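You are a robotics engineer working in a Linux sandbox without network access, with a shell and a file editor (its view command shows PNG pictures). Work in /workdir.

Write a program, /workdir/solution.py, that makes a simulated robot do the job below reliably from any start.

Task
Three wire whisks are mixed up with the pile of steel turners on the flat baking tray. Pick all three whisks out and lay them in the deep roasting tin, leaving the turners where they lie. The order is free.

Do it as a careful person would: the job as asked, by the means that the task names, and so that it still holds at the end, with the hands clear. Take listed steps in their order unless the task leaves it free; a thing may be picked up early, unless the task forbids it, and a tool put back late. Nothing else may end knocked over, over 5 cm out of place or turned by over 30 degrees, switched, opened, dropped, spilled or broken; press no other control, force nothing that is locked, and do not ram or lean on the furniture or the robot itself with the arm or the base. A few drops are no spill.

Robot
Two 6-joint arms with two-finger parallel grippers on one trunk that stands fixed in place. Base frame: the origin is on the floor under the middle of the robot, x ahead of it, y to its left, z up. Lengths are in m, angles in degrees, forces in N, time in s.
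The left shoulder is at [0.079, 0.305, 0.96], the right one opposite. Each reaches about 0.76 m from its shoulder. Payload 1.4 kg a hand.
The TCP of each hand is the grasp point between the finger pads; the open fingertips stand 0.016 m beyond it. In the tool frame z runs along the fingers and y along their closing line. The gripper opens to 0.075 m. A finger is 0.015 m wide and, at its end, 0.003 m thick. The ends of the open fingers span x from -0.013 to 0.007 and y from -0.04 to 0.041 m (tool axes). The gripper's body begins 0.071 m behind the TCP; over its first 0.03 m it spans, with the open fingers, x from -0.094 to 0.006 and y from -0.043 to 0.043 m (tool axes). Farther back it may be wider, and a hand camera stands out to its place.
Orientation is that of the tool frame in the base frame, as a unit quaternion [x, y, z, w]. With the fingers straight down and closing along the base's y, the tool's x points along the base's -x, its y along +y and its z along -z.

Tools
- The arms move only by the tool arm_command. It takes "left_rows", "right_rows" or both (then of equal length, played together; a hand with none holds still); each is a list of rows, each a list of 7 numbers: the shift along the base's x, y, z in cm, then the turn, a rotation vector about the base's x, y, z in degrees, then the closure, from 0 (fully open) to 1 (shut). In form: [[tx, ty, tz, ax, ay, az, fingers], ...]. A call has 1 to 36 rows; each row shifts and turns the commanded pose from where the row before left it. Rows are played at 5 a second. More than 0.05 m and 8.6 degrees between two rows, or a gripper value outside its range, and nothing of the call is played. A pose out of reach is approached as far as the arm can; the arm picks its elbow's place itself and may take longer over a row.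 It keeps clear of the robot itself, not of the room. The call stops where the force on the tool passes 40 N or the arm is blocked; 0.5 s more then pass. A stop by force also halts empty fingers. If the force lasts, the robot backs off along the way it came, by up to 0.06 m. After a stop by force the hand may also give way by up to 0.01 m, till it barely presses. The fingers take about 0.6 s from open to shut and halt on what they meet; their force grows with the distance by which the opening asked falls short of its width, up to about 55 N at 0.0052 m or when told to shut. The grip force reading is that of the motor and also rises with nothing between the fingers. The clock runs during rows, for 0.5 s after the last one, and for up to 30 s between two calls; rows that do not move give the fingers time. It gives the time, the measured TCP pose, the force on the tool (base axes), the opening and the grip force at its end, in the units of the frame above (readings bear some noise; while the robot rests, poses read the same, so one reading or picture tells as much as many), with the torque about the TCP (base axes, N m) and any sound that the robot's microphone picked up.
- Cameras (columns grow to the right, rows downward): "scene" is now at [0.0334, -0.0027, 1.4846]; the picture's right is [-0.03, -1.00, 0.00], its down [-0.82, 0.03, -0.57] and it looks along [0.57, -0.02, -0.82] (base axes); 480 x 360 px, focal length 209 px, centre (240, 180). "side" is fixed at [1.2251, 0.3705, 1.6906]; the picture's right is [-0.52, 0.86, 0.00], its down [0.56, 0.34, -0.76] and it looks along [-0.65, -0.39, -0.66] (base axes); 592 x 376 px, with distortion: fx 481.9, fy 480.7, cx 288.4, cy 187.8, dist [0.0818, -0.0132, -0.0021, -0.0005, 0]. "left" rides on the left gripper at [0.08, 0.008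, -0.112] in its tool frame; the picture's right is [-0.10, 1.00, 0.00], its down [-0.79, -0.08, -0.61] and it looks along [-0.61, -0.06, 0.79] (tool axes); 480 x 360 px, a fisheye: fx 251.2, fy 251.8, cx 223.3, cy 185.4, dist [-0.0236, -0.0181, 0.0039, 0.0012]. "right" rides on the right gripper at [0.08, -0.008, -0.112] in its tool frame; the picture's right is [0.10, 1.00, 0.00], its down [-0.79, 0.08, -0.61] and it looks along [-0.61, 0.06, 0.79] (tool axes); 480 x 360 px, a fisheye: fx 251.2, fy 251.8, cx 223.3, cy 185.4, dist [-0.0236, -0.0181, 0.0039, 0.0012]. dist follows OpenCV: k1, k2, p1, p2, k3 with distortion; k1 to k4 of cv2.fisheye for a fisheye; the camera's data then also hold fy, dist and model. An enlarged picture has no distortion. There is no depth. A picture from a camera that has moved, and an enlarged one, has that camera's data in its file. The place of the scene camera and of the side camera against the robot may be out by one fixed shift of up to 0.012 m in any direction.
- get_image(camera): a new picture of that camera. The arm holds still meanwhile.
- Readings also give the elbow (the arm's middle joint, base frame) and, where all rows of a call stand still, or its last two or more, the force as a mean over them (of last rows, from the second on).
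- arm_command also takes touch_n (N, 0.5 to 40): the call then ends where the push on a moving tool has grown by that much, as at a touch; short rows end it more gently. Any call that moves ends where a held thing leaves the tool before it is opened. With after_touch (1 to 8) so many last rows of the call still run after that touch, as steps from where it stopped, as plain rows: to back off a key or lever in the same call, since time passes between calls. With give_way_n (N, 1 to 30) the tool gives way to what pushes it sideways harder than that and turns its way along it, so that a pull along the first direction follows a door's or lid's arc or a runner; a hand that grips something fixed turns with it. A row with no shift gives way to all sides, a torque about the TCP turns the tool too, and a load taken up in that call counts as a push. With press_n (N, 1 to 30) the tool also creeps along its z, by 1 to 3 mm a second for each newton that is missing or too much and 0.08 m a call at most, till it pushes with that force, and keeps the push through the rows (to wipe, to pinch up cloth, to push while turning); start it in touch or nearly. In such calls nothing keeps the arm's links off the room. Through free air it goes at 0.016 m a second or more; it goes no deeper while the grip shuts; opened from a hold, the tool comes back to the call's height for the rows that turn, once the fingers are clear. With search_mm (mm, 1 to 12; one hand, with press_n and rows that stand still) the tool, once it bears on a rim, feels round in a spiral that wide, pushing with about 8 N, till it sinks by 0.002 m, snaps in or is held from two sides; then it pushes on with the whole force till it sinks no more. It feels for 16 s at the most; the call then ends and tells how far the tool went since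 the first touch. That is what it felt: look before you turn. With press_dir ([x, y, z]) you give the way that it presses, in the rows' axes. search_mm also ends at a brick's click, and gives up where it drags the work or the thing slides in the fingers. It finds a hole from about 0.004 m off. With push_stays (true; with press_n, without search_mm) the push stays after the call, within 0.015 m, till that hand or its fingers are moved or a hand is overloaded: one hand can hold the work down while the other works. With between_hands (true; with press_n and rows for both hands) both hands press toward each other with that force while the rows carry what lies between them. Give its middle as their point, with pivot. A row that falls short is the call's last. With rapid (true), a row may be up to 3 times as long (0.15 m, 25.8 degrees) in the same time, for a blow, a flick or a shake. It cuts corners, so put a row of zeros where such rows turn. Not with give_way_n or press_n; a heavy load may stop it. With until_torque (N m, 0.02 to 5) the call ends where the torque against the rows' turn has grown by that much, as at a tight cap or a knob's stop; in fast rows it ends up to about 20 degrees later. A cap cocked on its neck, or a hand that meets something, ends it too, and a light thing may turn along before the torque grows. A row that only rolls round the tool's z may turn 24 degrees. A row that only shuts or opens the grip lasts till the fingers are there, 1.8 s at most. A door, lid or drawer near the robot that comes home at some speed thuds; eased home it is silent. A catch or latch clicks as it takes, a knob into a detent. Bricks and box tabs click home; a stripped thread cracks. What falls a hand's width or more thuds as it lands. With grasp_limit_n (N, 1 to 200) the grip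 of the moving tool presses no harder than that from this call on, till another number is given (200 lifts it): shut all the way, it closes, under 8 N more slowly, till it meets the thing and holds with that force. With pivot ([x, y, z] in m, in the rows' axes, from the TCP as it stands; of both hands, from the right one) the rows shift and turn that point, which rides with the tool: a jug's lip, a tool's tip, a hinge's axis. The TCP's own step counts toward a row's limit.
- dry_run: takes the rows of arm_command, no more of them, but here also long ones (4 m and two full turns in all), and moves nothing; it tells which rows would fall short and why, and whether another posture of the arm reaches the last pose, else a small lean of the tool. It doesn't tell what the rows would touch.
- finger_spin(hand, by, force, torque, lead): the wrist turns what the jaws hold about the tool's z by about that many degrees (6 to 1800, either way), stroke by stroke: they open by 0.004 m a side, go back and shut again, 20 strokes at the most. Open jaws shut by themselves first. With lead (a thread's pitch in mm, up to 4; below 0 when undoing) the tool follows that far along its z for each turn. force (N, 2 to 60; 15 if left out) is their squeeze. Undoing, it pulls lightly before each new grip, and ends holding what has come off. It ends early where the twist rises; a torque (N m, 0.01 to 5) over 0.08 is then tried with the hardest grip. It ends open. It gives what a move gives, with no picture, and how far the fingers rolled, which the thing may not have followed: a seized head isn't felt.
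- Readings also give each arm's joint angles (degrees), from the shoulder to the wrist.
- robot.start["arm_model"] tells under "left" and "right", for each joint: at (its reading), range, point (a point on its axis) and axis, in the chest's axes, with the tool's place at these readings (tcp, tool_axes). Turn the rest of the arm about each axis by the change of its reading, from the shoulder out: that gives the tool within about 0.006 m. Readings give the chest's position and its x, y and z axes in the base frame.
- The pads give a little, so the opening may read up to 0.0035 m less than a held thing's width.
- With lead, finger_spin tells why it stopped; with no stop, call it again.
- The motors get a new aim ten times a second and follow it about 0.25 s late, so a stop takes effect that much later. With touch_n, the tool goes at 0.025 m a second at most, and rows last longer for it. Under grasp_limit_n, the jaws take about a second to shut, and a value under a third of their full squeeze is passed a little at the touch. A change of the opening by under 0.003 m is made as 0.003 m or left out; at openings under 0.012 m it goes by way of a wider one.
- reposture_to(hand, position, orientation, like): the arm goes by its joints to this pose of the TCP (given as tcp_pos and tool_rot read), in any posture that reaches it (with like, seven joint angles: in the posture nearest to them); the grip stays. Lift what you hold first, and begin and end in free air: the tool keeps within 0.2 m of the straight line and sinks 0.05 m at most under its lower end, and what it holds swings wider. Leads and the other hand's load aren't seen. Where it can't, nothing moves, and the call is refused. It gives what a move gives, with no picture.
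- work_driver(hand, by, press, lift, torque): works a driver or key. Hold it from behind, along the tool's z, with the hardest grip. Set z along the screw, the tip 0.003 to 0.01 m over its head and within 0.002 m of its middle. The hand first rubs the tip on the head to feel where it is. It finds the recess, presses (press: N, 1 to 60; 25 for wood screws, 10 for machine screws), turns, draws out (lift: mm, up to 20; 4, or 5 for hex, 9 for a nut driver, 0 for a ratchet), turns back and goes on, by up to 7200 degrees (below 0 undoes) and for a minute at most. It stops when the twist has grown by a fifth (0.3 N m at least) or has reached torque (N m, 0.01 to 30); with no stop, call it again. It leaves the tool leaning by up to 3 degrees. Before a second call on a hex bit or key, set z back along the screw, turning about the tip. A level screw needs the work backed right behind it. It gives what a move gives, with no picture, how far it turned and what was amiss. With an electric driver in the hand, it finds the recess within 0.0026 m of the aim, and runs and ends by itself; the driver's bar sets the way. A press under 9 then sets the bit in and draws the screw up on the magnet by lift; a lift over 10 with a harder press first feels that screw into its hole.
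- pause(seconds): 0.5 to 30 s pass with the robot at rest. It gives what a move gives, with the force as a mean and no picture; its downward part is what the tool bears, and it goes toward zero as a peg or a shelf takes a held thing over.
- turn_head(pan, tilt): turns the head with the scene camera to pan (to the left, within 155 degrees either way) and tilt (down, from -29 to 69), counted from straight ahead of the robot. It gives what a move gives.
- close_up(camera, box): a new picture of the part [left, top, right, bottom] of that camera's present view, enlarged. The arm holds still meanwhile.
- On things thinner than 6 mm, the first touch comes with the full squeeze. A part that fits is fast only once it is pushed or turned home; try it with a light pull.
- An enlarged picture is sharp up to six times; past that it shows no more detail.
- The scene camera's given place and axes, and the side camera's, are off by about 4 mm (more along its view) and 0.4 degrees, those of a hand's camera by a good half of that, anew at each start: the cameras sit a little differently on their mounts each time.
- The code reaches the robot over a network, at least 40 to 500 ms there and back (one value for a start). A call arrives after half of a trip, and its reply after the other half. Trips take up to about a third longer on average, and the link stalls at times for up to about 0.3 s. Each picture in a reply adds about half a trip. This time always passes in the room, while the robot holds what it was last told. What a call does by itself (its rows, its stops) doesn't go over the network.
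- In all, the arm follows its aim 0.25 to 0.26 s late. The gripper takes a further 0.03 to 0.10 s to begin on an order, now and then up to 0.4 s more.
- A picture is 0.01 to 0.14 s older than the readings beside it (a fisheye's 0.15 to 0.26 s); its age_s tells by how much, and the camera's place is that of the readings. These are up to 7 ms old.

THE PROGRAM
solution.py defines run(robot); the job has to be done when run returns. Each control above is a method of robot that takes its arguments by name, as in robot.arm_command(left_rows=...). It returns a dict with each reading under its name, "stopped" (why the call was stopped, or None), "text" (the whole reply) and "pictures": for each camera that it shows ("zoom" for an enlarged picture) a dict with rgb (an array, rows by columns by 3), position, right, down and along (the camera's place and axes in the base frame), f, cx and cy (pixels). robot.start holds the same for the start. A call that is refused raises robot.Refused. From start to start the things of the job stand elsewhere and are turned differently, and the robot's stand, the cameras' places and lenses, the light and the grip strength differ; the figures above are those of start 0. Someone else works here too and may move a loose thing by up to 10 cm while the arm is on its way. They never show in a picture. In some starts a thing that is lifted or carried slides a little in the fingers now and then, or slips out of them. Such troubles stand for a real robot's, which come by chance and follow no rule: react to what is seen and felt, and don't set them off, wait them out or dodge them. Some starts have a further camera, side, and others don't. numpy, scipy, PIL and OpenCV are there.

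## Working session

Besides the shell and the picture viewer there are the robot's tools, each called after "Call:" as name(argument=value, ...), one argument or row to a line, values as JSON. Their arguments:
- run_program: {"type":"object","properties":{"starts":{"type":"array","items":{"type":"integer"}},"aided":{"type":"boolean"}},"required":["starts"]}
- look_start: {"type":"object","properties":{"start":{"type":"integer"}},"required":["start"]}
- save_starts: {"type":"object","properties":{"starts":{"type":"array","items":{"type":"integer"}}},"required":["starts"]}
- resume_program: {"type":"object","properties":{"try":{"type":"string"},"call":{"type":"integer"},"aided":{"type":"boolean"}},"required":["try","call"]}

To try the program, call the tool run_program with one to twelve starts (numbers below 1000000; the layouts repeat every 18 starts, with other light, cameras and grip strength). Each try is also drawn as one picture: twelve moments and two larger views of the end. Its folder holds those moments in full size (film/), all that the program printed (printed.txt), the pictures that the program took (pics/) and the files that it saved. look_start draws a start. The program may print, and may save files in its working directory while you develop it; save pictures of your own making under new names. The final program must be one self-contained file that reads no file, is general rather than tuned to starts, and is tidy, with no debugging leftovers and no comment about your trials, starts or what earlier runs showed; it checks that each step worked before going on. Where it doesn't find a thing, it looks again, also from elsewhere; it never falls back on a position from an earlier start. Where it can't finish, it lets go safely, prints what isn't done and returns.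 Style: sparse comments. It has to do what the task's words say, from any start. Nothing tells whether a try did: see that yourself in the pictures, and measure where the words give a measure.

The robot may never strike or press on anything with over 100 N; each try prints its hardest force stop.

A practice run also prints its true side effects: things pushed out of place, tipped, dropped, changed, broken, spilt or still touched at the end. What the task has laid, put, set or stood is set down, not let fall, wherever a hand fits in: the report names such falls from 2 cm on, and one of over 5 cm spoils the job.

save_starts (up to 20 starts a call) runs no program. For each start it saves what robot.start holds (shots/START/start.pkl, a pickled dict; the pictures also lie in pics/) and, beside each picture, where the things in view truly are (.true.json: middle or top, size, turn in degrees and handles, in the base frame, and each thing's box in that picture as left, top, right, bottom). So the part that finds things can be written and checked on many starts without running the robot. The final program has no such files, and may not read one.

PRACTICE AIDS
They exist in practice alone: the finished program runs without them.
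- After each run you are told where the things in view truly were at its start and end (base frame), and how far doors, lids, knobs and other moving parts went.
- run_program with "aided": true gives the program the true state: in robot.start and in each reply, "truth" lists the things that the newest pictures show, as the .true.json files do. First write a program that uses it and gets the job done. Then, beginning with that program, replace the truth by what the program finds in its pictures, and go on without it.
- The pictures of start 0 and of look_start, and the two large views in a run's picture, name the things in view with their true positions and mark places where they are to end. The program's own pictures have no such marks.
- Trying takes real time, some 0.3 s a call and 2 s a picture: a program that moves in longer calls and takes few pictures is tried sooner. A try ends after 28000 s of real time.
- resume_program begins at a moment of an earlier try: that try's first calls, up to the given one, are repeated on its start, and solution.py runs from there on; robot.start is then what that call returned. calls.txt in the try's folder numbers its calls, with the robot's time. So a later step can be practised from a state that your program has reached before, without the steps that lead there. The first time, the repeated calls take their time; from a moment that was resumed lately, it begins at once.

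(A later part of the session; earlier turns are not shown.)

```bash
cd /workdir && cat src/b2_find.py src/b3_whisk.py
```

```text
class View:
    """A picture reduced to the direction and the clearness of its lines."""

    def __init__(self, camera, values, usable):
        self.camera, self.values = camera, values
        self.usable = cv2.erode(usable.astype(np.float32), np.ones((7, 7)), borderValue=0)
        gx, gy = gradient(blur(values, 0.7) - blur(values, 2))
        tensor = np.dstack([gy * gy - gx * gx, -2 * gx * gy, gx * gx + gy * gy])
        smooth = blur(tensor, 1.8)
        grain = self.grain = np.percentile(smooth[self.usable > 0, 2], 25) + 0.02
        self.lines = smooth[..., :2] / (smooth[..., 2:] + 6 * grain) * self.usable[..., None]
        self.slopes = np.dstack(gradient(blur(values, 0.6))) * self.usable[..., None] / (12 * np.sqrt(grain))

    def agreement(self, uv, tangent):
        """From 0 to 1: how clearly the lines at these pixels run along the given unit tangents."""
        lines = sample(self.lines, uv)
        clearness = np.hypot(lines[..., 0], lines[..., 1]) + 1e-6
        x, y = tangent[..., 0], tangent[..., 1]
        return clearness * np.exp(10 * ((lines[..., 0] * (x * x - y * y) + lines[..., 1] * 2 * x * y) / clearness - 1))

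    def edge(self, uv, tangent):
        slopes = sample(self.slopes, uv)
        across = np.abs(slopes[..., 0] * tangent[..., 1] - slopes[..., 1] * tangent[..., 0])
        return across / (1 + across + 2 * np.abs(dot(slopes, tangent)))

    def wire(self, uv, tangent):
        """An edge a pixel to either side, as a thin line has."""
        return np.maximum(*(self.edge(uv + tangent[..., ::-1] * np.float32([side, -side]), tangent) for side in (-1, 1)))

    def trace(self, curves):
        """Pixel places and unit tangents at the middles of the pieces of curves in space."""
        uv = self.camera.project(curves).astype(np.float32)
        step = np.diff(uv, axis=-2)
        return uv[..., :-1, :] + step / 2, step / (norm(step)[..., None] + 1e-6)


class Plan:
    """The lines of a view as if they lay in one level plane, sorted by direction."""
    CELL, DIRECTIONS = 0.004, 60

    def __init__(self, view, low, high, z):
        self.low, self.z = np.array(low), z
        x, y = np.meshgrid(*(np.arange(a, b, self.CELL / 2) for a, b in zip(low, high)))
        points = np.stack([x, y, np.full_like(x, z)], -1)
        uv = view.camera.project(points)
        (ux, vx), (uy, vy) = (np.moveaxis(view.camera.project(points + 0.001 * a) - uv, -1, 0) for a in (X, Y))
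        lines = sample(view.lines, uv)
        slant = np.arctan2(lines[..., 1], lines[..., 0]) / 2
        du, dv = np.cos(slant), np.sin(slant)
        direction = np.arctan2(ux * dv - vx * du, vy * du - uy * dv).astype(np.float32)
        self.angles = np.arange(2 * self.DIRECTIONS) * np.pi / self.DIRECTIONS
        self.layers = [cv2.pyrDown(norm(lines) * np.exp(20 * (np.cos(2 * (direction - np.float32(a))) - 1)))
                       for a in self.angles[:self.DIRECTIONS]]

    def stroke(self, i, length):
        """How well a line of that length and of the i-th direction, centred on each cell, is borne out."""
        half = int(length / self.CELL / 2)
        kernel = np.zeros((2 * half + 1,) * 2, np.float32)
        cells = np.rint(np.linspace(-half, half, 4 * half)[:, None] * heading(self.angles[i])[:2]).astype(int) + half
        np.add.at(kernel, (cells[:, 1], cells[:, 0]), 1 / len(cells))
        return cv2.filter2D(self.layers[i % self.DIRECTIONS], -1, kernel, borderType=cv2.BORDER_CONSTANT).clip(0)

    def shifted(self, layer, offset):
        return cv2.warpAffine(layer, np.c_[np.eye(2), -offset[:2] / self.CELL], layer.shape[::-1])

    def peaks(self, scores, count, spacing):
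        """Places and directions of the best local maxima."""
        scores = np.array(scores)
        best, which = scores.max(0), scores.argmax(0)
        size = int(spacing / self.CELL) * 2 + 1
        rows, columns = np.nonzero((best >= cv2.dilate(best, np.ones((size, size)))) & (best > 0))
        order = np.argsort(-best[rows, columns])[:count]
        return [(np.r_[self.low + self.CELL * np.array([c, r]), self.z], self.angles[which[r, c]])
                for r, c in zip(rows[order], columns[order])]


def climb(score, spread, rounds=10, count=200):
    """Cross-entropy search round zero: the best offset and its score."""
    rng = np.random.default_rng(0)
    mean, cover = np.zeros(len(spread)), np.diag(np.square(spread))
    best = (-np.inf, mean)
    for _ in range(rounds):
        tries = np.vstack([mean, best[1], rng.multivariate_normal(mean, cover, count)])
        values = score(tries)
        elite = tries[np.argsort(-values)[:count // 10]]
        best = (values.max(), elite[0])
        cover = 0.25 * cover + 0.75 * (elite - mean).T @ (elite - mean) / len(elite)
        mean = elite.mean(0)
    return best[1], best[0]


def pan_score(view, size, x, y, yaw, lift):
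    """Lines along the rim and the foot of each wall, and none just above the rim."""
    corners = np.array([[1, 1, 0], [1, -1, 0], [-1, -1, 0], [-1, 1, 0], [1, 1, 0]]) * size / 2
    sides = np.moveaxis(np.linspace(corners[:-1], corners[1:], 26)[2:-2], 0, 1)
    curves = apply(turn(2, yaw)[:, None, None], sides) + np.stack([x, y, TABLE + lift], -1)[:, None, None]
    uv, tangent = view.trace(curves + (size[2] - 0.001) * Z)
    rim = (view.agreement(uv, tangent) * (1 + view.wire(uv, tangent)) / 2).mean(-1)
    foot, above = (view.agreement(*view.trace(curves + height * Z)).mean(-1) for height in (0.003, size[2] + 0.016))
    return (0.7 * np.sqrt(rim) + 0.3 * np.sqrt(foot) - 0.1 * above).mean(-1) - 0.01 * (lift / 0.012)**2


def fit_pan(view, guess):
    start = np.array([*guess[:3], 0])
    offset, score = climb(lambda d: pan_score(view, guess.size, *(start + d).T), [0.008, 0.008, 0.02, 0.006], 8, 120)
    return Pan(*(start + offset)[:3], guess.size), score


def find_pans(view, size, low, high):
    """Pans of a size with their scores, the likeliest first."""
    plan = Plan(view, low, high, TABLE + size[2])
    count, scores = plan.DIRECTIONS, []
    for i in range(count):
        sides = []
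        for j, length, width in ((i, size[0], size[1]), (i + count // 2, size[1], size[0])):
            stroke = np.sqrt(cv2.dilate(plan.stroke(j, length - 0.04), np.ones((3, 3))))
            sides += [plan.shifted(stroke, heading(plan.angles[j] + np.pi / 2) * side * width / 2) for side in (-1, 1)]
        scores.append(np.mean(sides, 0))
    return sorted((fit_pan(view, Pan(*p[:2], yaw, size)) for p, yaw in plan.peaks(scores, 6, 0.015)), key=lambda fit: -fit[1])

def whisk_cues(view, whisk):
    """How well each part of a whisk shows at these poses; parts out of sight count as middling."""
    across = unit(np.cross(whisk.axis, whisk.butt - view.camera.position))[:, None, None]
    toward = np.cross(whisk.axis[:, None, None], across)

    def surface(s, radii, angles):
        return spine(whisk, s)[:, None] + radii[:, None] * (np.sin(angles)[:, None, None] * across
                                                            + np.cos(angles)[:, None, None] * toward)

    def seen(measure, uv, tangent, middling):
        return middling + (measure(uv, tangent) - middling * sample(view.usable, uv)).mean((1, 2))

    def flanks(s, radii):
        uv, tangent = view.trace(surface(s, radii, np.radians([-90, 90])))
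        normal = tangent[..., ::-1] * np.float32([1, -1])
        return uv, tangent, normal * np.sign(dot(normal, uv - uv[:, ::-1]))[..., None]

    def arc(s):
        s = np.array([s])
        return view.trace(np.swapaxes(surface(s, radius(s), np.radians(np.linspace(-60, 60, 8))), 1, 2))

    cues = {}
    s = np.linspace(0.004, NECK - 0.002, 21)
    cues["stripes"] = seen(view.agreement, *view.trace(surface(s, radius(s), np.radians([-55, -25, 0, 25, 55]))), 0.6)
    uv, tangent, out = flanks(s, radius(s))
    cues["outline"] = seen(view.edge, uv, tangent, 0.4)
    cues["halo"] = np.mean([seen(view.edge, uv + d * out, tangent, 0.15) for d in (3, 5, 7)], 0)
    s = np.linspace(NECK + 0.01, BELLY - 0.002, 17)
    fan = np.interp(s, [NECK, BELLY], [0.0045, 0.03])
    lines = spine(whisk, s)[:, None] + np.outer(np.linspace(-0.95, 0.95, 8), fan)[..., None] * across
    cues["fan"] = seen(view.agreement, *view.trace(lines), 0.5)
    uv, tangent, _ = flanks(s, 0.85 * fan)
    straight = view.trace(spine(whisk, s))[1][:, None]
    cues["flare"] = seen(lambda uv, tangent: view.agreement(uv, tangent) - view.agreement(uv, straight), uv, tangent, 0.15)
    uv, tangent, out = flanks(s, fan)
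    cues["fan_outline"] = seen(view.wire, uv - out, tangent, 0.45)
    cues["fan_halo"] = np.mean([seen(view.edge, uv + d * out, tangent, 0.15) for d in (4, 6, 8)], 0)
    s = np.linspace(BELLY + 0.003, LENGTH - 0.002, 10)
    cues["head"] = seen(view.agreement, *flanks(s, radius(s) - 0.001)[:2], 0.4)
    s = np.linspace(-0.014, -0.004, 3)
    cues["beyond"] = seen(view.agreement, *view.trace(surface(s, np.full(3, 0.01), np.radians([-70, -30, 0, 30, 70]))), 0.1)
    cues["butt"] = seen(view.wire, *arc(0.0), 0.3)
    cues["neck"] = seen(view.wire, *arc(NECK), 0.2)
    return cues


WEIGHTS = dict(stripes=0.5, outline=1.0, halo=-0.8, fan=0.8, flare=0.6, fan_outline=0.4, fan_halo=-0.4, head=0.25, beyond=-0.15, butt=0.1, neck=0.1)


def whisk_score(view, whisk):
    return sum(WEIGHTS[name] * value for name, value in whisk_cues(view, whisk).items())


def fit_whisk(view, guess, up, spread, trust):
    """Refine a whisk; the five offsets are along it, across it, up, and its swing and tilt."""
    axes = frame(guess.axis, up)

    def moved(d):
        axis = unit(np.insert(d[..., 3:], 0, 1, -1) @ axes.T)
        return Whisk(along(guess, 0.1) + d[..., :3] @ axes.T - 0.1 * axis, axis)

    offset, score = climb(lambda d: whisk_score(view, moved(d)) - 0.01 * ((d / trust)**2).sum(1), spread, 12, 200)
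    return moved(offset), score


def whisk_candidates(view, low, high, z, count):
    """Places where lines fan out from the end of a band of parallel ones."""
    plan = Plan(view, low, high, z)
    n = len(plan.angles)
    strokes = [plan.stroke(i, 0.1) for i in range(plan.DIRECTIONS)] * 2
    rays = [plan.shifted(stroke, 0.085 * heading(a)) for stroke, a in zip(strokes, plan.angles)]
    scores = []
    for i, a in enumerate(plan.angles):
        handle = blur(plan.shifted(strokes[i], -0.04 * heading(a)), 1.2)
        sides = [sum(rays[(i + side * j) % n] for j in (2, 3, 4)) / 3 for side in (-1, 1)]
        scores.append(handle * np.sqrt(sides[0] * sides[1]))
    return [Whisk(p - 0.1 * heading(yaw, REST_TILT), heading(yaw, REST_TILT)) for p, yaw in plan.peaks(scores, count, 0.016)]


def distinct(fits):
    """Fits from the best down, without those that repeat a better one."""
    kept = []
    for whisk, score in sorted(fits, key=lambda fit: -fit[1]):
        if all((crossing(whisk, other)[1] < 0.014).mean() < 0.4 for other, _ in kept):
            kept.append((whisk, score))
    return kept
```

```bash
cd /workdir && cat src/c_plan.py src/d_arms.py
```

```text
# ---------------------------------------------------------------- planning

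PICK_OPENING, RELEASE_OPENING, PASS_OPENING, HELD_OPENING = 0.05, 0.042, 0.06, 0.02
APPROACH = 0.10
IMPOSSIBLE = 1000.0
HANDOVER_COST = 4.0
SPINE = np.array([0.005, 0.04, 0.08, 0.12, 0.16, 0.2, 0.24, 0.27])

Pick = namedtuple("Pick", "cost hand whisk held pose roll")
Place = namedtuple("Place", "cost whisk pose above")
Handover = namedtuple("Handover", "cost giver_pose taken roll")


class Scene:
    """The pans, and the whisks in the order in which they came to lie."""

    def __init__(self, tin, tray, whisks):
        self.tin, self.tray, self.whisks = tin, tray, whisks
        self.pans = [pan for pan in (tin, tray) if pan]

    def without(self, whisk):
        return Scene(self.tin, self.tray, [w for w in self.whisks if w is not whisk])

    def with_tin_at(self, tin):
        """The scene after the tin has been moved with all that lies in it."""
        swing = (tin.yaw - self.tin.yaw + np.pi / 2) % np.pi - np.pi / 2
        tin = tin._replace(yaw=self.tin.yaw + swing)
        return Scene(tin, self.tray, [Whisk(from_pan(tin, in_pan(self.tin, w.butt)), turn(2, swing) @ w.axis)
                                      if self.in_tin(w) else w for w in self.whisks])

    def split(self, whisk):
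        """The scene that was there before a whisk, and the whisks that came after it."""
        k = [w is whisk for w in self.whisks].index(True)
        return Scene(self.tin, self.tray, self.whisks[:k]), self.whisks[k + 1:]

    def in_tin(self, whisk):
        return outside(self.tin, spine(whisk, FINE)).max() < 0.004

    def let_down(self, whisk):
        """The height at its balance point and the slope with which a whisk rests on what is under it."""
        points = spine(whisk, FINE)
        ground = np.where(outside(self.tray, points) < 0, TURNERS, FLOOR) if self.tray else np.full(len(FINE), FLOOR)
        walls = [np.where(abs(outside(pan, points)) < 0.003, TABLE + pan.size[2], 0) for pan in self.pans]
        needed = np.max([ground] + walls + [rests_on(whisk, w) for w in self.whisks], 0) + radius(FINE)
        slopes = np.linspace(-0.4, 0.4, 81)
        heights = (needed - slopes[:, None] * (FINE - BALANCE)).max(1)
        return heights.min(), slopes[heights.argmin()]

    def gap(self, points):
        return np.min([gap_to_wall(pan, points) for pan in self.pans] + [gap_to_whisk(w, points) for w in self.whisks], 0)

    def whisk_gap(self, whisk):
        return (self.gap(spine(whisk, SPINE)) - radius(SPINE)).min(-1)


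def strain(hand, *poses):
    """Cost of coming near the ends of the joints."""
    slack = np.min([joint_slack(inverse(hand, pose)) for pose in poses], 0)
    return np.where(slack > 2, (over(14, slack) / 6)**2, IMPOSSIBLE)


def joint_slack(q):
    return np.degrees(np.minimum(q - JOINT_LOW, JOINT_HIGH - q).min(-1))


def crowding(gap, wanted):
    return (2 * over(wanted, gap) / wanted)**3


def plan_pick(scene, whisk, hand, failures=()):
    """The best grip on a whisk's handle; it differs from grips that have failed at the same place."""
    s, lean, facing, roll = grid([0.093, 0.08, 0.06, 0.035], np.radians(np.arange(-30, 41, 10)), [-1, 1],
                                 np.radians(np.arange(-50, 51, 5)))
    tips = hand_points(tool_pose(whisk, hold(s, lean, facing, 0.0), roll), PICK_OPENING)[:, :4, 2].min(1)
    held = hold(s, lean, facing, np.clip(FLOOR + 0.004 - tips, -0.002, 0.006))
    pose = tool_pose(whisk, held, roll)
    points = np.concatenate([hand_points(backed(pose, d), PICK_OPENING) for d in (0, 0.015, 0.04)], 1)
    cost = (strain(hand, pose, backed(pose, APPROACH)) + (roll / 0.45)**2 + (lean / 0.35)**2 + (0.093 - s) / 0.015
            + 2.5 * (facing > 0) + crowding(scene.without(whisk).gap(points).min(1), 0.012)
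            + (over(FLOOR, points[..., 2].min(1)) / 0.004)**2)
    for failed in failures:
        cost += 3 * np.exp(-(norm(pose.p - failed.p) / 0.025)**2)
    k = cost.argmin()
    return Pick(cost[k], hand, whisk, pick_out(held, k), pick_out(pose, k), roll[k])


def plan_lift(hand, pose):
    """As straight up as the arm's reach allows."""
    for slant in (0, 0.5):
        lifted = Pose(pose.p + APPROACH * (Z - slant * pose.R[:, 2] * [1, 1, 0]), pose.R)
        if joint_slack(inverse(hand, lifted)) > 5:
            return lifted
    return backed(pose, APPROACH)


def resting(middle, yaw, ground):
    axis = heading(yaw, REST_TILT)
    butt = middle - axis * LENGTH / 2
    butt[..., 2] = ground + radius(0.006)
    return Whisk(butt, axis)


def plan_setting_down(scene, hand, held, spots, spot_cost):
    """The best of some resting places for a held whisk, with the tool's pose there and above it."""
    spot_cost = spot_cost + crowding(scene.whisk_gap(spots), 0.035)
    spot, roll, slant = grid(np.argsort(spot_cost)[:150], np.radians(np.arange(-50, 51, 5)), [0.0, 1.0])
    whisk = pick_out(spots, spot)
    pose = tool_pose(whisk, held, roll)
    tips = hand_points(pose, HELD_OPENING)[:, :4, 2].min(1)
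    pose = Pose(pose.p + over(FLOOR, tips)[:, None] * Z, pose.R)
    rise = Z - slant[:, None] * pose.R[..., 2] * [1, 1, 0]
    above = Pose(pose.p + rise * 0.11, pose.R)
    cost = (spot_cost[spot] + strain(hand, pose, above, backed(pose, 0.06)) + (roll / 0.4)**2 + 0.5 * slant
            + (over(FLOOR, tips) / 0.008)**2)
    best = np.argsort(cost)[:400]
    points = np.concatenate([hand_points(backed(pick_out(pose, best), d), RELEASE_OPENING) for d in (0, 0.02)], 1)
    sinking = Whisk(whisk.butt[best] + 0.025 * rise[best], whisk.axis[best])
    cost = cost[best] + crowding(scene.gap(points).min(1), 0.028) + crowding(scene.whisk_gap(sinking), 0.025)
    k = best[cost.argmin()]
    return Place(cost.min(), pick_out(whisk, k), pick_out(pose, k), pick_out(above, k))


def plan_place(scene, hand, held):
    """Whisks go lengthwise into three lanes of the tin, so that each leaves room for the next."""
    shift, lane, way, skew = grid([-0.035, -0.018, 0, 0.018, 0.035], np.arange(-0.105, 0.11, 0.015),
                                  [0, np.pi], np.radians([-12, -6, 0, 6, 12]))
    middle = from_pan(scene.tin, np.stack([shift, lane, 0 * lane], -1))
    spots = resting(middle, scene.tin.yaw + way + skew, FLOOR)
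    to_come = WHISKS - 1 - sum(map(scene.in_tin, scene.whisks))
    off_lane = np.minimum(np.abs(lane), np.abs(np.abs(lane) - 0.09))
    cost = (1 if to_come > 0 else 0.1) * ((off_lane / 0.01)**2 + (skew / 0.05)**2)
    return plan_setting_down(scene, hand, held, spots, cost)


def plan_put_back(scene, hand, held):
    """A free place across the tray, for a whisk that cannot go on to the tin."""
    lane, way = grid(np.arange(-0.13, 0.131, 0.01), [-np.pi / 2, np.pi / 2])
    spots = resting(from_pan(scene.tray, lane[:, None] * X), scene.tray.yaw + way, TURNERS)
    return plan_setting_down(Scene(scene.tin, None, scene.whisks), hand, held, spots, 0 * lane)


def finger_cloud(pose, opening):
    z, share, side = grid(np.arange(0.016, -0.072, -0.008), np.linspace(0, 1, 6), [-1, 1])
    back = np.interp(-z, [-0.016, 0.02, 0.045, 0.071], [-0.013, -0.035, -0.056, -0.094])
    local = np.stack([0.007 + share * (back - 0.007), side * (opening / 2 + 0.002 + 0.1 * (0.016 - z)), z], -1)
    return np.concatenate([pose.p + local @ pose.R.T, hand_points(pose, opening)[34:]])


def gap_between_hands(held, taken, roll_apart):
    whisk = Whisk(np.zeros(3), X)
    giver, taker = tool_pose(whisk, held, 0.0), tool_pose(whisk, taken, roll_apart)
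    return min(cdist(finger_cloud(giver, a), finger_cloud(taker, b)).min()
               for a, b in ((HELD_OPENING, PASS_OPENING), (HELD_OPENING, HELD_OPENING), (RELEASE_OPENING, HELD_OPENING)))


def plan_handover(scene, giver, held):
    """Where the two hands meet, and how the taker grips so that it can lay the whisk in the tin."""
    taker = OTHER[giver]
    x, y, z, yaw = grid([0.4, 0.45, 0.5], np.arange(-0.1, 0.11, 0.05), [0.99], np.radians(np.arange(-180, 180, 15)))
    axis = heading(yaw)
    whisk = Whisk((np.stack([x, y, z], -1) - 0.07 * axis)[:, None], axis[:, None])
    rolls = np.radians(np.arange(-80, 81, 10))

    def side_cost(hand, grip):
        pose = tool_pose(whisk, grip, rolls)
        pose = Pose(pose.p, np.broadcast_to(pose.R, pose.p.shape + (3,)))
        low = hand_points(pose, PASS_OPENING)[..., 2].min(-1)
        wrist = (pose.p - pose.R @ TCP_FROM_WRIST)[..., 1] - y[:, None]
        return pose, (strain(hand, pose, backed(pose, 0.08)) + (over(0.965, low) / 0.01)**2
                      + (over(0.1, SIDE[hand] * wrist) / 0.02)**2)

    giver_pose, giver_cost = side_cost(giver, held)
    giver_cost = giver_cost + ((y / 0.1)**2 + ((x - 0.45) / 0.1)**2 + (over(0.42, x + 0.2 * axis[:, 0]) / 0.05)**2)[:, None]
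    steps = np.subtract.outer(np.arange(len(rolls)), np.arange(len(rolls)))
    best = Handover(np.inf, None, None, None)
    free_s = [0.028, 0.04] if grip_place(held) > 0.07 else [0.1, 0.088]
    for s, lean, facing in zip(*grid(free_s, np.radians([0, 20]), [-1, 1])):
        taken = hold(s, lean, facing, 0.002)
        pair_cost = np.full(steps.shape, IMPOSSIBLE)
        for step in (-14, -12, -10, 10, 12, 14):
            pair_cost[steps == step] = crowding(gap_between_hands(held, taken, np.radians(-10 * step)), 0.028)
        cost = giver_cost[:, :, None] + side_cost(taker, taken)[1][:, None, :] + pair_cost
        k, i, j = np.unravel_index(cost.argmin(), cost.shape)
        total = cost.min() + plan_place(scene, taker, taken).cost + 1.5 * (facing > 0) + 0.5 * (s == free_s[0])
        if total < best.cost:
            best = Handover(total, pick_out(giver_pose, (k, i)), taken, rolls[j])
    return best


def clear_of_giver(taken, planned, seen):
    """The taker's grip, shifted along the handle by as much as the giver's grip is nearer to it than planned."""
    way = np.sign(grip_place(taken) - grip_place(planned))
    shift = way * over(way * (grip_place(seen) - grip_place(planned)), 0.003)
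    if not 0.014 < grip_place(taken) + shift < NECK - 0.006:
        raise Setback("the first hand leaves no room on the handle")
    return Whisk(taken.butt - shift * taken.axis, taken.axis)


def plan_route(scene, hand, start, goal, held=None, obstacles=None):
    """A path through joint space, bowed so that the hand and its load stay clear of things, low and over the table."""
    t = np.linspace(0, 1, 13)[:, None]
    first, last = inverse(hand, start), inverse(hand, goal)
    bows = np.zeros((135, 6))
    bows[:, 1:5] = np.radians(np.stack(grid([0, -8, -18], [0, -8, 8, -18, 18], [0, -12, 12], [0, -12, 12]), -1))
    q = first + (last - first) * t + np.sin(np.pi * t) * bows[:, None]
    pose = forward(hand, q)
    points = hand_points(pose, FULL_OPENING if held is None else HELD_OPENING)
    gap = np.minimum(scene.gap(points), points[..., 2] - FLOOR - 0.01).min(-1)
    cost = 0.5 * norm(bows) + IMPOSSIBLE * (joint_slack(q[:, 1:-1]).min(1) < min(3, *joint_slack(q[0, [0, -1]])))
    if held is not None:
        whisk = in_base(pose, held)
        low = (spine(whisk, SPINE)[..., 2] - radius(SPINE)).min(-1) - FLOOR - 0.01
        gap = np.minimum(gap, np.minimum(scene.whisk_gap(whisk), low))
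        middle = along(whisk, NECK)
        cost += (over(middle[..., 2], 1.0) / 0.05 + over(0.39, middle[..., 0]) / 0.03 + (whisk.axis[..., 2] / 0.4)**2).mean(1)
        points = np.concatenate([points, spine(whisk, SPINE)], -2)
    if obstacles is not None:
        gap = np.minimum(gap, cKDTree(obstacles).query(points)[0].min(-1) - 0.015)
    cost += crowding(gap, 0.04).mean(1) * 4
    fine = np.linspace(0, 1, 200)[:, None]
    return forward(hand, first + (last - first) * fine + np.sin(np.pi * fine) * bows[cost.argmin()])


# ---------------------------------------------------------------- arms

class Arms:
    def __init__(self, robot):
        self.robot = robot
        self.reading = robot.start
        self.aim = {hand: self.pose(hand) for hand in SIDE}
        self.closure = dict.fromkeys(SIDE, 0.0)

    def pose(self, hand):
        R = Rotation.from_quat(self.reading[hand + "_tool_rot"]).as_matrix()
        return Pose(np.array(self.reading[hand + "_tcp_pos"]), R)

    def opening(self, hand):
        return self.reading[hand + "_grip_width"]

    def points(self, hand):
        return hand_points(self.pose(hand), self.opening(hand))

    def play(self, stops, **options):
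        """Take each hand through its list of poses, one a row."""
        count = max(map(len, stops.values()))
        for first in range(0, count, 36):
            rows = {}
            for hand, poses in stops.items():
                rows[hand + "_rows"] = []
                for i in range(first, min(first + 36, count)):
                    last, pose = self.aim[hand], poses[min(i, len(poses) - 1)]
                    row = [*100 * (pose.p - last.p), *np.degrees(rotvec(pose.R @ last.R.T)), self.closure[hand]]
                    rows[hand + "_rows"].append([float(value) for value in row])
                    self.aim[hand] = pose
            self.reading = self.robot.arm_command(**rows, **options)
            trouble = self.reading["stopped"] or next((key for key in self.reading if "out of reach" in key), None)
            if trouble:
                self.aim.update({hand: self.pose(hand) for hand in stops})
                raise Setback(f"the move stopped: {trouble}")

    def follow(self, paths, pace=1.0, **options):
        stops = {}
        for hand, path in paths.items():
            turns = norm(rotvec(path.R[1:] @ np.swapaxes(path.R[:-1], 1, 2)))
            rows = np.r_[0, np.cumsum(np.maximum(norm(np.diff(path.p, axis=0)) / 0.025, turns / np.radians(5)))]
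            t = np.linspace(0, 1, int(rows[-1] / pace) + 2)[1:]
            index = np.searchsorted(rows, rows[-1] * t * t * (3 - 2 * t))
            index[-1] = len(rows) - 1
            stops[hand] = [pick_out(path, i) for i in index]
        self.play(stops, **options)

    def line(self, hand, goal):
        start, t = self.aim[hand], np.linspace(0, 1, 200)[:, None]
        return Pose(start.p + t * (goal.p - start.p), from_rotvec(t * rotvec(goal.R @ start.R.T)) @ start.R)

    def move(self, hand, goal, pace=0.6, **options):
        self.follow({hand: self.line(hand, goal)}, pace, **options)

    def corrected(self, hand, goal):
        """The aim that brings the hand to goal if it goes on trailing its aim as it does now."""
        now, aim = self.pose(hand), self.aim[hand]
        return Pose(goal.p + np.clip(aim.p - now.p, -0.018, 0.018), aim.R @ now.R.T @ goal.R)

    def reach(self, hand, goal, settle=True):
        for k in range(3 if settle else 1):
            aim = self.corrected(hand, goal)
            if joint_slack(inverse(hand, aim)) < 1:
                aim = goal
            self.move(hand, aim, 0.4)
            if norm(self.pose(hand).p - goal.p) < 0.004 + 0.001 * k:
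                return

    def prepare(self, hand, opening):
        """The fingers go to this opening during the next move."""
        self.closure[hand] = float(np.clip(1 - opening / FULL_OPENING, 0, 1))

    def set_opening(self, hand, opening):
        self.prepare(hand, opening)
        self.play({hand: [self.aim[hand]] * 3})


def parked(hand):
    return forward(hand, np.radians([80 * SIDE[hand], -5, 85, 70, 0, 0]))
```

```bash
cd /workdir && cat src/e_job.py dev/debug.py dev/recorder.py
```

```text
# ---------------------------------------------------------------- looking

WORKSPACE = (0.26, -0.7), (1.02, 0.74)
HEAD_TURNS = (0, 52), (20, 48), (-20, 48)
PAN_SEEN, WHISK_SEEN, WHISK_SEEN_CLOSE = 0.72, 1.7, 1.35


class Eyes:
    def __init__(self, robot, arms):
        self.robot, self.arms = robot, arms

    def from_head(self, low, high):
        whole = self.robot.get_image(camera="scene")["pictures"]["scene"]
        region = np.stack(grid(*np.linspace(low, high, 25).T, [FLOOR + 0.02]), -1)
        return View(*enlarged(self.robot, "scene", whole, region, 800))

    def from_hand(self, hand):
        picture = self.robot.get_image(camera=hand)["pictures"][hand]
        camera, values = Camera(picture), grey(picture["rgb"])
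        in_circle = norm(np.dstack(np.indices(values.shape)[::-1]) - camera.centre) < 0.98 * camera.focal[0]
        hidden = own_hand(camera, self.arms.pose(hand), self.arms.opening(hand), values.shape)
        return View(camera, values, in_circle & ~hidden)

    def survey(self, before):
        """The pans and the whisks, with the head turned other ways while something is missing."""
        tin, tray, found = None, None, []
        for pan, tilt in HEAD_TURNS:
            self.robot.turn_head(pan=pan, tilt=tilt)
            view = self.from_head(*WORKSPACE)
            tin = tin or next((p for p, score in find_pans(view, TIN_SIZE, *WORKSPACE) if score > PAN_SEEN), None)
            tray = tray or next((p for p, score in find_pans(view, TRAY_SIZE, *WORKSPACE) if score > PAN_SEEN
                                 and not (tin and outside(tin, np.array([p.x, p.y, 0])) < 0.08)), None)
            fits = [fit_whisk(view, guess, Z, [0.012, 0.005, 0.004, 0.04, 0.06], [0.05, 0.03, 0.01, 0.2, 0.1])
                    for guess in before + whisk_candidates(view, *WORKSPACE, FLOOR + 0.026, 12)]
            found = distinct(found + [fit for fit in fits if fit[1] > WHISK_SEEN])[:WHISKS]
            if tin and tray and len(found) == WHISKS:
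                break
        if pan != HEAD_TURNS[0][0]:
            self.robot.turn_head(pan=HEAD_TURNS[0][0], tilt=HEAD_TURNS[0][1])

        def age(fit):
            return next((k for k, known in enumerate(before) if apart(known, fit[0]) < 0.04), WHISKS), fit[1]

        scene = Scene(tin, tray, [])
        for whisk, _ in sorted(found, key=age):
            scene.whisks.append(laid_down(scene, view.camera, whisk))
        return scene

    def find_tin(self, tin):
        low, high = np.array([tin.x, tin.y]) - 0.36, np.array([tin.x, tin.y]) + 0.36
        view = self.from_head(np.maximum(low, WORKSPACE[0]), np.minimum(high, WORKSPACE[1]))
        stayed = fit_pan(view, tin)
        moved = next(((p, score) for p, score in find_pans(view, TIN_SIZE, low, high)
                      if np.hypot(p.x - tin.x, p.y - tin.y) < 0.14), stayed)
        return moved[0] if moved[1] > stayed[1] + 0.03 else tin

    def find_lying(self, hand, under, expected):
        """The whisk below a hand, if it is still about where it was."""
        view, middle = self.from_hand(hand), along(expected, BALANCE)
        guesses = [expected] + whisk_candidates(view, middle[:2] - 0.3, middle[:2] + 0.3, middle[2], 5)
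        fits = [fit_whisk(view, guess, Z, [0.012, 0.01, 0.001, 0.06, 0.04], [0.05, 0.05, 0.001, 0.3, 0.04]) for guess in guesses]
        for whisk, score in distinct(fits):
            if score > WHISK_SEEN_CLOSE and apart(whisk, expected) < 0.05:
                return laid_down(under, view.camera, whisk)
        raise Setback("the whisk is not where it was")

    def centre_on(self, hand, expected):
        """A close look that corrects a lying whisk sideways only."""
        whisk, score = fit_whisk(self.from_hand(hand), expected, Z, [0.004, 0.006, 0.001, 0.03, 0.03], [0.01, 0.03, 0.001, 0.2, 0.04])
        if score < WHISK_SEEN_CLOSE or apart(whisk, expected) > 0.025:
            raise Setback("the whisk has moved")
        across = frame(expected.axis, Z)[:, 1]
        axis = unit(expected.axis + across * dot(whisk.axis, across))
        return Whisk(along(expected, BALANCE) + across * dot(along(whisk, BALANCE) - along(expected, BALANCE), across) - BALANCE * axis, axis)

    def find_offered(self, hand, giver, expected):
        """The whisk in the other hand; it can only have shifted in the plane between that hand's fingers."""
        view, normal = self.from_hand(hand), self.arms.pose(giver).R[:, 1]
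        fits = [fit_whisk(view, Whisk(along(expected, s), expected.axis), normal, [0.012, 0.012, 0.002, 0.1, 0.02],
                          [0.03, 0.04, 0.002, 0.3, 0.02]) for s in (-0.015, 0, 0.015)]
        whisk, score = distinct(fits)[0]
        if score < WHISK_SEEN_CLOSE:
            raise Setback("the whisk is not seen in the other hand")
        return whisk


def laid_down(scene, camera, whisk):
    """A whisk moved along the camera's lines of sight to the height at which it must rest."""
    places = np.array([0.02, BALANCE, 0.2])
    rays = spine(whisk, places) - camera.position
    for _ in range(2):
        height, slope = scene.let_down(whisk)
        near, middle, far = camera.position + rays * ((height + slope * (places - BALANCE) - camera.position[2]) / rays[:, 2])[:, None]
        whisk = Whisk(middle - BALANCE * unit(far - near), unit(far - near))
    return whisk


# ---------------------------------------------------------------- the job

ROUNDS = 14
HANDLE_WIDTH = (0.011, 0.028)


class Job:
    def __init__(self, robot):
        self.robot = robot
        self.arms = Arms(robot)
        self.eyes = Eyes(robot, self.arms)
        self.scene = Scene(None, None, [])
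        self.held = dict.fromkeys(SIDE)
        self.laid = 0
        self.failures = []

    def holding(self, hand):
        return self.held[hand] is not None and self.arms.opening(hand) > 0.004

    def check_grip(self, hand):
        if not self.holding(hand):
            raise Setback("the whisk has slipped out")

    def obstacles(self, hand):
        """The other hand with its load."""
        other = OTHER[hand]
        load = [spine(in_base(self.arms.pose(other), self.held[other]), SPINE)] if self.holding(other) else []
        return np.concatenate([self.arms.points(other)] + load)

    def route(self, hand, goal):
        held = self.held[hand] if self.holding(hand) else None
        path = plan_route(self.scene, hand, self.arms.aim[hand], goal, held, self.obstacles(hand))
        self.arms.follow({hand: path}, 1.0 if held is None else 0.8)

    def clear_the_view(self):
        arms, t = self.arms, np.linspace(0, 1, 200)[:, None]
        arms.follow({hand: arms.line(hand, Pose(np.r_[aim.p[:2], 1.0], aim.R)) for hand, aim in arms.aim.items()})
        arms.follow({hand: forward(hand, (1 - t) * inverse(hand, aim) + t * inverse(hand, parked(hand)))
                     for hand, aim in arms.aim.items()})

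    def choose(self, whisks):
        """The easiest pick among whisks that no other lies on."""
        picks = []
        for whisk in whisks:
            covered = any(rests_on(later, whisk).any() for later in self.scene.split(whisk)[1])
            for hand in SIDE:
                pick = plan_pick(self.scene, whisk, hand, self.failures)
                if pick.cost < IMPOSSIBLE:
                    picks.append((pick.cost + 30 * covered + min(plan_place(self.scene.without(whisk), hand, pick.held).cost, HANDOVER_COST + 3), pick))
        return min(picks, key=lambda entry: entry[0])[1] if picks else None

    def hover(self, pick):
        """Bring the hand over a whisk and plan the grip again from what its camera sees."""
        hand = pick.hand
        self.arms.prepare(hand, PICK_OPENING)
        for _ in range(3):
            raised = backed(pick.pose, APPROACH)
            lookout = Pose(raised.p + 0.02 * pick.held.axis[0] * -pick.pose.R[:, 0], raised.R)
            self.route(hand, lookout if joint_slack(inverse(hand, lookout)) > 3 else raised)
            whisk = self.eyes.find_lying(hand, self.scene.split(pick.whisk)[0], pick.whisk)
            self.scene.whisks = [whisk if w is pick.whisk else w for w in self.scene.whisks]
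            last, pick = pick, plan_pick(self.scene, whisk, hand, self.failures)
            if pick.cost >= IMPOSSIBLE:
                break
            if apart(whisk, last.whisk) < 0.025:
                pose = tool_pose(whisk, last.held, last.roll)
                return last._replace(whisk=whisk, pose=pose) if strain(hand, pose) < IMPOSSIBLE else pick
        raise Setback("there is no good grip on the whisk")

    def take_up(self, pick):
        arms, hand = self.arms, pick.hand
        self.failures.append(pick.pose)
        pick = self.hover(pick)
        arms.move(hand, arms.corrected(hand, backed(pick.pose, 0.045)))
        pose = tool_pose(self.eyes.centre_on(hand, pick.whisk), pick.held, pick.roll)
        arms.reach(hand, pose)
        arms.set_opening(hand, 0)
        if not HANDLE_WIDTH[0] < arms.opening(hand) < HANDLE_WIDTH[1]:
            raise Setback("the fingers did not close on the handle")
        self.held[hand], self.scene = pick.held, self.scene.without(pick.whisk)
        arms.move(hand, plan_lift(hand, pose))
        self.check_grip(hand)
        self.failures.pop()

    def hand_over(self, giver, handover):
        arms, taker = self.arms, OTHER[giver]
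        self.route(giver, handover.giver_pose)
        self.check_grip(giver)
        whisk = in_base(arms.pose(giver), self.held[giver])
        arms.prepare(taker, PASS_OPENING)
        self.route(taker, backed(tool_pose(whisk, handover.taken, handover.roll), 0.08))
        for distance in (0.045, 0):
            self.check_grip(giver)
            whisk = self.eyes.find_offered(taker, giver, whisk)
            taken = clear_of_giver(handover.taken, self.held[giver], in_tool(arms.pose(giver), whisk))
            arms.reach(taker, backed(tool_pose(whisk, taken, handover.roll), distance), settle=distance == 0)
        arms.set_opening(taker, 0)
        if not HANDLE_WIDTH[0] < arms.opening(taker) < HANDLE_WIDTH[1]:
            raise Setback("the second hand did not close on the handle")
        self.held[taker] = taken
        self.withdraw(giver)
        self.check_grip(taker)

    def withdraw(self, hand):
        """Open a hand that bears nothing, draw it back and park it."""
        arms = self.arms
        self.held[hand] = None
        if arms.opening(hand) < RELEASE_OPENING - 0.003:
            arms.set_opening(hand, RELEASE_OPENING)
        if norm(arms.aim[hand].p - parked(hand).p) < 0.03:
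            return
        ways = [backed(arms.aim[hand], distance) for distance in (0.08, 0.06, 0.04, 0.02)]
        back = next((way for way in ways if joint_slack(inverse(hand, way)) > 2), None)
        if back:
            arms.move(hand, back)
        self.route(hand, parked(hand))

    def set_down(self, hand, place):
        arms = self.arms
        arms.move(hand, Pose(0.75 * place.pose.p + 0.25 * place.above.p, place.pose.R))
        self.check_grip(hand)
        arms.reach(hand, Pose(place.pose.p - 0.004 * Z, place.pose.R))
        self.check_grip(hand)
        if arms.pose(hand).p[2] > place.pose.p[2] + 0.02:
            arms.move(hand, place.above)
            raise Setback("something is in the way of the whisk")
        self.held[hand] = None
        arms.set_opening(hand, RELEASE_OPENING)
        self.scene.whisks.append(place.whisk)

    def deliver(self, hand):
        """Lay the whisk in the tin, by way of the other hand where that is much easier."""
        passed = 0
        for _ in range(4):
            place = plan_place(self.scene, hand, self.held[hand])
            if place.cost > HANDOVER_COST + 2 and passed < 2:
                handover = plan_handover(self.scene, hand, self.held[hand])
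                if handover.cost + HANDOVER_COST < min(place.cost, IMPOSSIBLE):
                    self.hand_over(hand, handover)
                    hand, passed = OTHER[hand], passed + 1
                    place = plan_place(self.scene, hand, self.held[hand])
            if place.cost >= IMPOSSIBLE:
                raise Setback("the tin is out of reach")
            self.route(hand, place.above)
            self.check_grip(hand)
            tin = self.eyes.find_tin(self.scene.tin)
            if tin is self.scene.tin:
                self.set_down(hand, place)
                self.laid += 1
                self.withdraw(hand)
                return
            self.scene = self.scene.with_tin_at(tin)
        raise Setback("the tin does not stay in its place")

    def put_away(self, hand):
        """Set down a whisk that cannot be delivered: in the tin if the hand gets there, or else on the tray."""
        plans = [plan_place] + [plan_put_back] * bool(self.scene.tray)
        place = min((plan(self.scene, hand, self.held[hand]) for plan in plans), key=lambda p: p.cost)
        if place.cost >= IMPOSSIBLE:
            raise Setback("there is no place for the whisk")
        self.route(hand, place.above)
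        self.set_down(hand, place)

    def lower_in_place(self, hand):
        """The last resort: straight down until the whisk bears on something."""
        aim = self.arms.aim[hand]
        self.held[hand] = None
        self.arms.move(hand, Pose(np.r_[aim.p[:2], TURNERS + 0.008], aim.R), 0.3, touch_n=8)

    def recover(self):
        """Bring both hands back empty, without letting a whisk fall."""
        bearer = next((hand for hand in SIDE if self.holding(hand)), None)
        for hand in sorted(SIDE, key=lambda hand: hand == bearer):
            for step in (self.put_away, self.put_away, self.lower_in_place) * (hand == bearer):
                if self.holding(hand):
                    self.attempt(step, hand)
            any(self.attempt(self.withdraw, hand) for _ in range(3))

    def attempt(self, step, *arguments):
        try:
            step(*arguments)
            return True
        except (Setback, self.robot.Refused) as setback:
            print(f"Setback: {setback}.")
            return False

    def transfer(self, pick):
        self.take_up(pick)
        self.deliver(pick.hand)

    def run(self):
        if not any(self.attempt(self.clear_the_view) for _ in range(2)):
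            print("Not done: the arms could not be moved clear; no whisk was moved.")
            return
        for round_ in range(ROUNDS + 1):
            self.scene = self.eyes.survey(self.scene.whisks)
            if not self.scene.tin:
                print("Not done: the roasting tin was not found.")
                return
            inside = [w for w in self.scene.whisks if self.scene.in_tin(w)]
            self.laid = min(self.laid, len(inside))
            # A whisk that fell into the tin is taken up again and laid properly.
            todo = [w for w in self.scene.whisks if not self.scene.in_tin(w)] + inside[self.laid:]
            pick = self.choose(todo) if round_ < ROUNDS else None
            if pick is None:
                break
            if not self.attempt(self.transfer, pick):
                self.recover()
        missing = WHISKS - len(inside)
        print(f"Not done: {missing} of the whisks not seen in the tin." if missing else "Done: all three whisks lie in the tin.")


def run(robot):
    Job(robot).run()
import pickle,time,traceback
_LOG=dict(fits=[],events=[])
_ctx=dict(view=None,n=0,job=None)
def _say(*a):
    j=_ctx['job']; _LOG['events'].append('t%.0f c%d '%(j.arms.reading['t'],j.robot.n)+' '.join(str(x) for x in a))
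def _w(w): return '(%.3f %.3f %.3f y%.0f t%.0f)'%(*along(w,.146),np.degrees(np.arctan2(w.axis[1],w.axis[0])),np.degrees(np.arcsin(w.axis[2])))
def _truth(j,near=None):
    T=j.robot.log[-1]['truth'] if j.robot.log else None
    if not T: return ''
    W=[t for t in T if t['name']=='whisk']
    if near is not None and W: W=[min(W,key=lambda t:norm(np.array(t['centre'])-along(near,.146)))]
    return 'TRUE '+' '.join('(%.3f %.3f %.3f y%.0f)'%(*t['centre'],t['yaw']) for t in W)
_fw=fit_whisk
def fit_whisk(view,guess,up,spread,trust):
    r=_fw(view,guess,up,spread,trust); _LOG['fits'].append((len(_ctx['job'].robot.log)-1,tuple(guess),tuple(r[0]),r[1])); return r
def _wrap(cls,name,after):
    f=getattr(cls,name)
    def g(self,*a,**k):
        n0=len(_LOG['fits']); _ctx['job'].robot.tag=name if cls is Eyes else _ctx['job'].robot.tag
        try: r=f(self,*a,**k)
        except Setback as e:
            _say(name,'RAISED',e,[round(x[3],2) for x in _LOG['fits'][n0:]]); raise
        after(self,r,[x for x in _LOG['fits'][n0:]],*a); return r
    setattr(cls,name,g)
def _sc(F,k=4): return [round(float(s),2) for w,s in distinct([(Whisk(*f[2]),f[3]) for f in F])[:k]]
_wrap(Eyes,'survey',lambda s,r,F,*a:_say('survey tin',r.tin and np.round(r.tin[:3],3),'tray',r.tray and np.round(r.tray[:3],3),*map(_w,r.whisks),_sc(F,5),_truth(_ctx['job'])))
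_wrap(Eyes,'find_tin',lambda s,r,F,t:_say('tin','same' if r is t else np.round(r[:3],3)))
_wrap(Eyes,'find_lying',lambda s,r,F,h,u,e:_say('lying',h,_w(r),'d%.0f'%(1000*apart(r,e)),_sc(F),_truth(_ctx['job'],r)))
_wrap(Eyes,'centre_on',lambda s,r,F,h,e:_say('centre',_w(r),'d%.0f'%(1000*apart(r,e)),_sc(F)))
_wrap(Eyes,'find_offered',lambda s,r,F,h,g,e:_say('offered',_w(r),'exp',_w(e),'s%.3f'%grip_place(in_tool(s.arms.pose(g),r)),_sc(F),_truth(_ctx['job'],r)))
_wrap(Arms,'reach',lambda s,r,F,h,g,*a:_say('reach',h,((s.pose(h).p-g.p)*1000).round(0),'lag',((s.pose(h).p-s.aim[h].p)*1000).round(0),'F',s.reading[h+'_wrist_force']))
_wrap(Arms,'set_opening',lambda s,r,F,h,o:_say('grip',h,o,s.opening(h),'F',s.reading[h+'_wrist_force']))
_wrap(Job,'choose',lambda s,r,F,W:_say('choose',r and (r.hand,round(float(r.cost),1),_w(r.whisk),'s%.3f'%grip_place(r.held),'ax',r.held.axis.round(2).tolist(),'roll%.0f'%np.degrees(r.roll))))
def _inhand(s,h,tag):
    if s.holding(h): _say(tag,h,'w',s.arms.opening(h),'believed',_w(in_base(s.arms.pose(h),s.held[h])))
_wrap(Job,'route',lambda s,r,F,h,g:_inhand(s,h,'routed'))
_wrap(Job,'set_down',lambda s,r,F,h,p:_say('set down',h,'cost%.1f'%p.cost,_w(p.whisk)))
_wrap(Job,'hand_over',lambda s,r,F,h,p:_say('handed over cost%.1f'%p.cost,'taken s%.3f'%grip_place(p.taken),p.taken.axis.round(2),'roll%.0f'%np.degrees(p.roll)))
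_wrap(Job,'recover',lambda s,r,F:_say('recovered'))
_att=Job.attempt
def _attempt(self,step,*a):
    ok=_att(self,step,*a)
    if not ok: _say('FAILED',step.__name__,self.arms.reading['stopped'])
    return ok
Job.attempt=_attempt
def run(robot):
    rec=Recorder(robot); _ctx['job']=j=Job(rec)
    try: j.run()
    finally:
        rec.save(); pickle.dump(_LOG,open('fits.pkl','wb')); open('events.txt','w').write('\n'.join(_LOG['events'])+'\n')
import pickle
class Recorder:
    def __init__(s,robot):
        s._r=robot; s.start=robot.start; s.Refused=robot.Refused; s.log=[]; s.tag=''; s.guess=None; s.n=0; s.state=None; s.moves=[]
    def __getattr__(s,name):
        f=getattr(s._r,name)
        def call(**kw):
            r=f(**kw); s.n+=1
            if 'left_tcp_pos' in r: s.state={k:v for k,v in r.items() if k not in('pictures','truth')}; s.moves.append((s.n,name,kw,s.state,r.get('truth')))
            for cam,pic in r.get('pictures',{}).items():
                s.log.append(dict(n=s.n,tag=s.tag,cam=kw.get('camera',cam),box=kw.get('box'),zoom=cam=='zoom',pic={k:v for k,v in pic.items() if k!='rgb'},truth=r.get('truth'),state=s.state,guess=None if s.guess is None else tuple(s.guess)))
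            return r
        return call
    def save(s): pickle.dump(dict(pics=s.log,moves=s.moves,start_truth=s.start.get('truth')),open('log.pkl','wb'))
```

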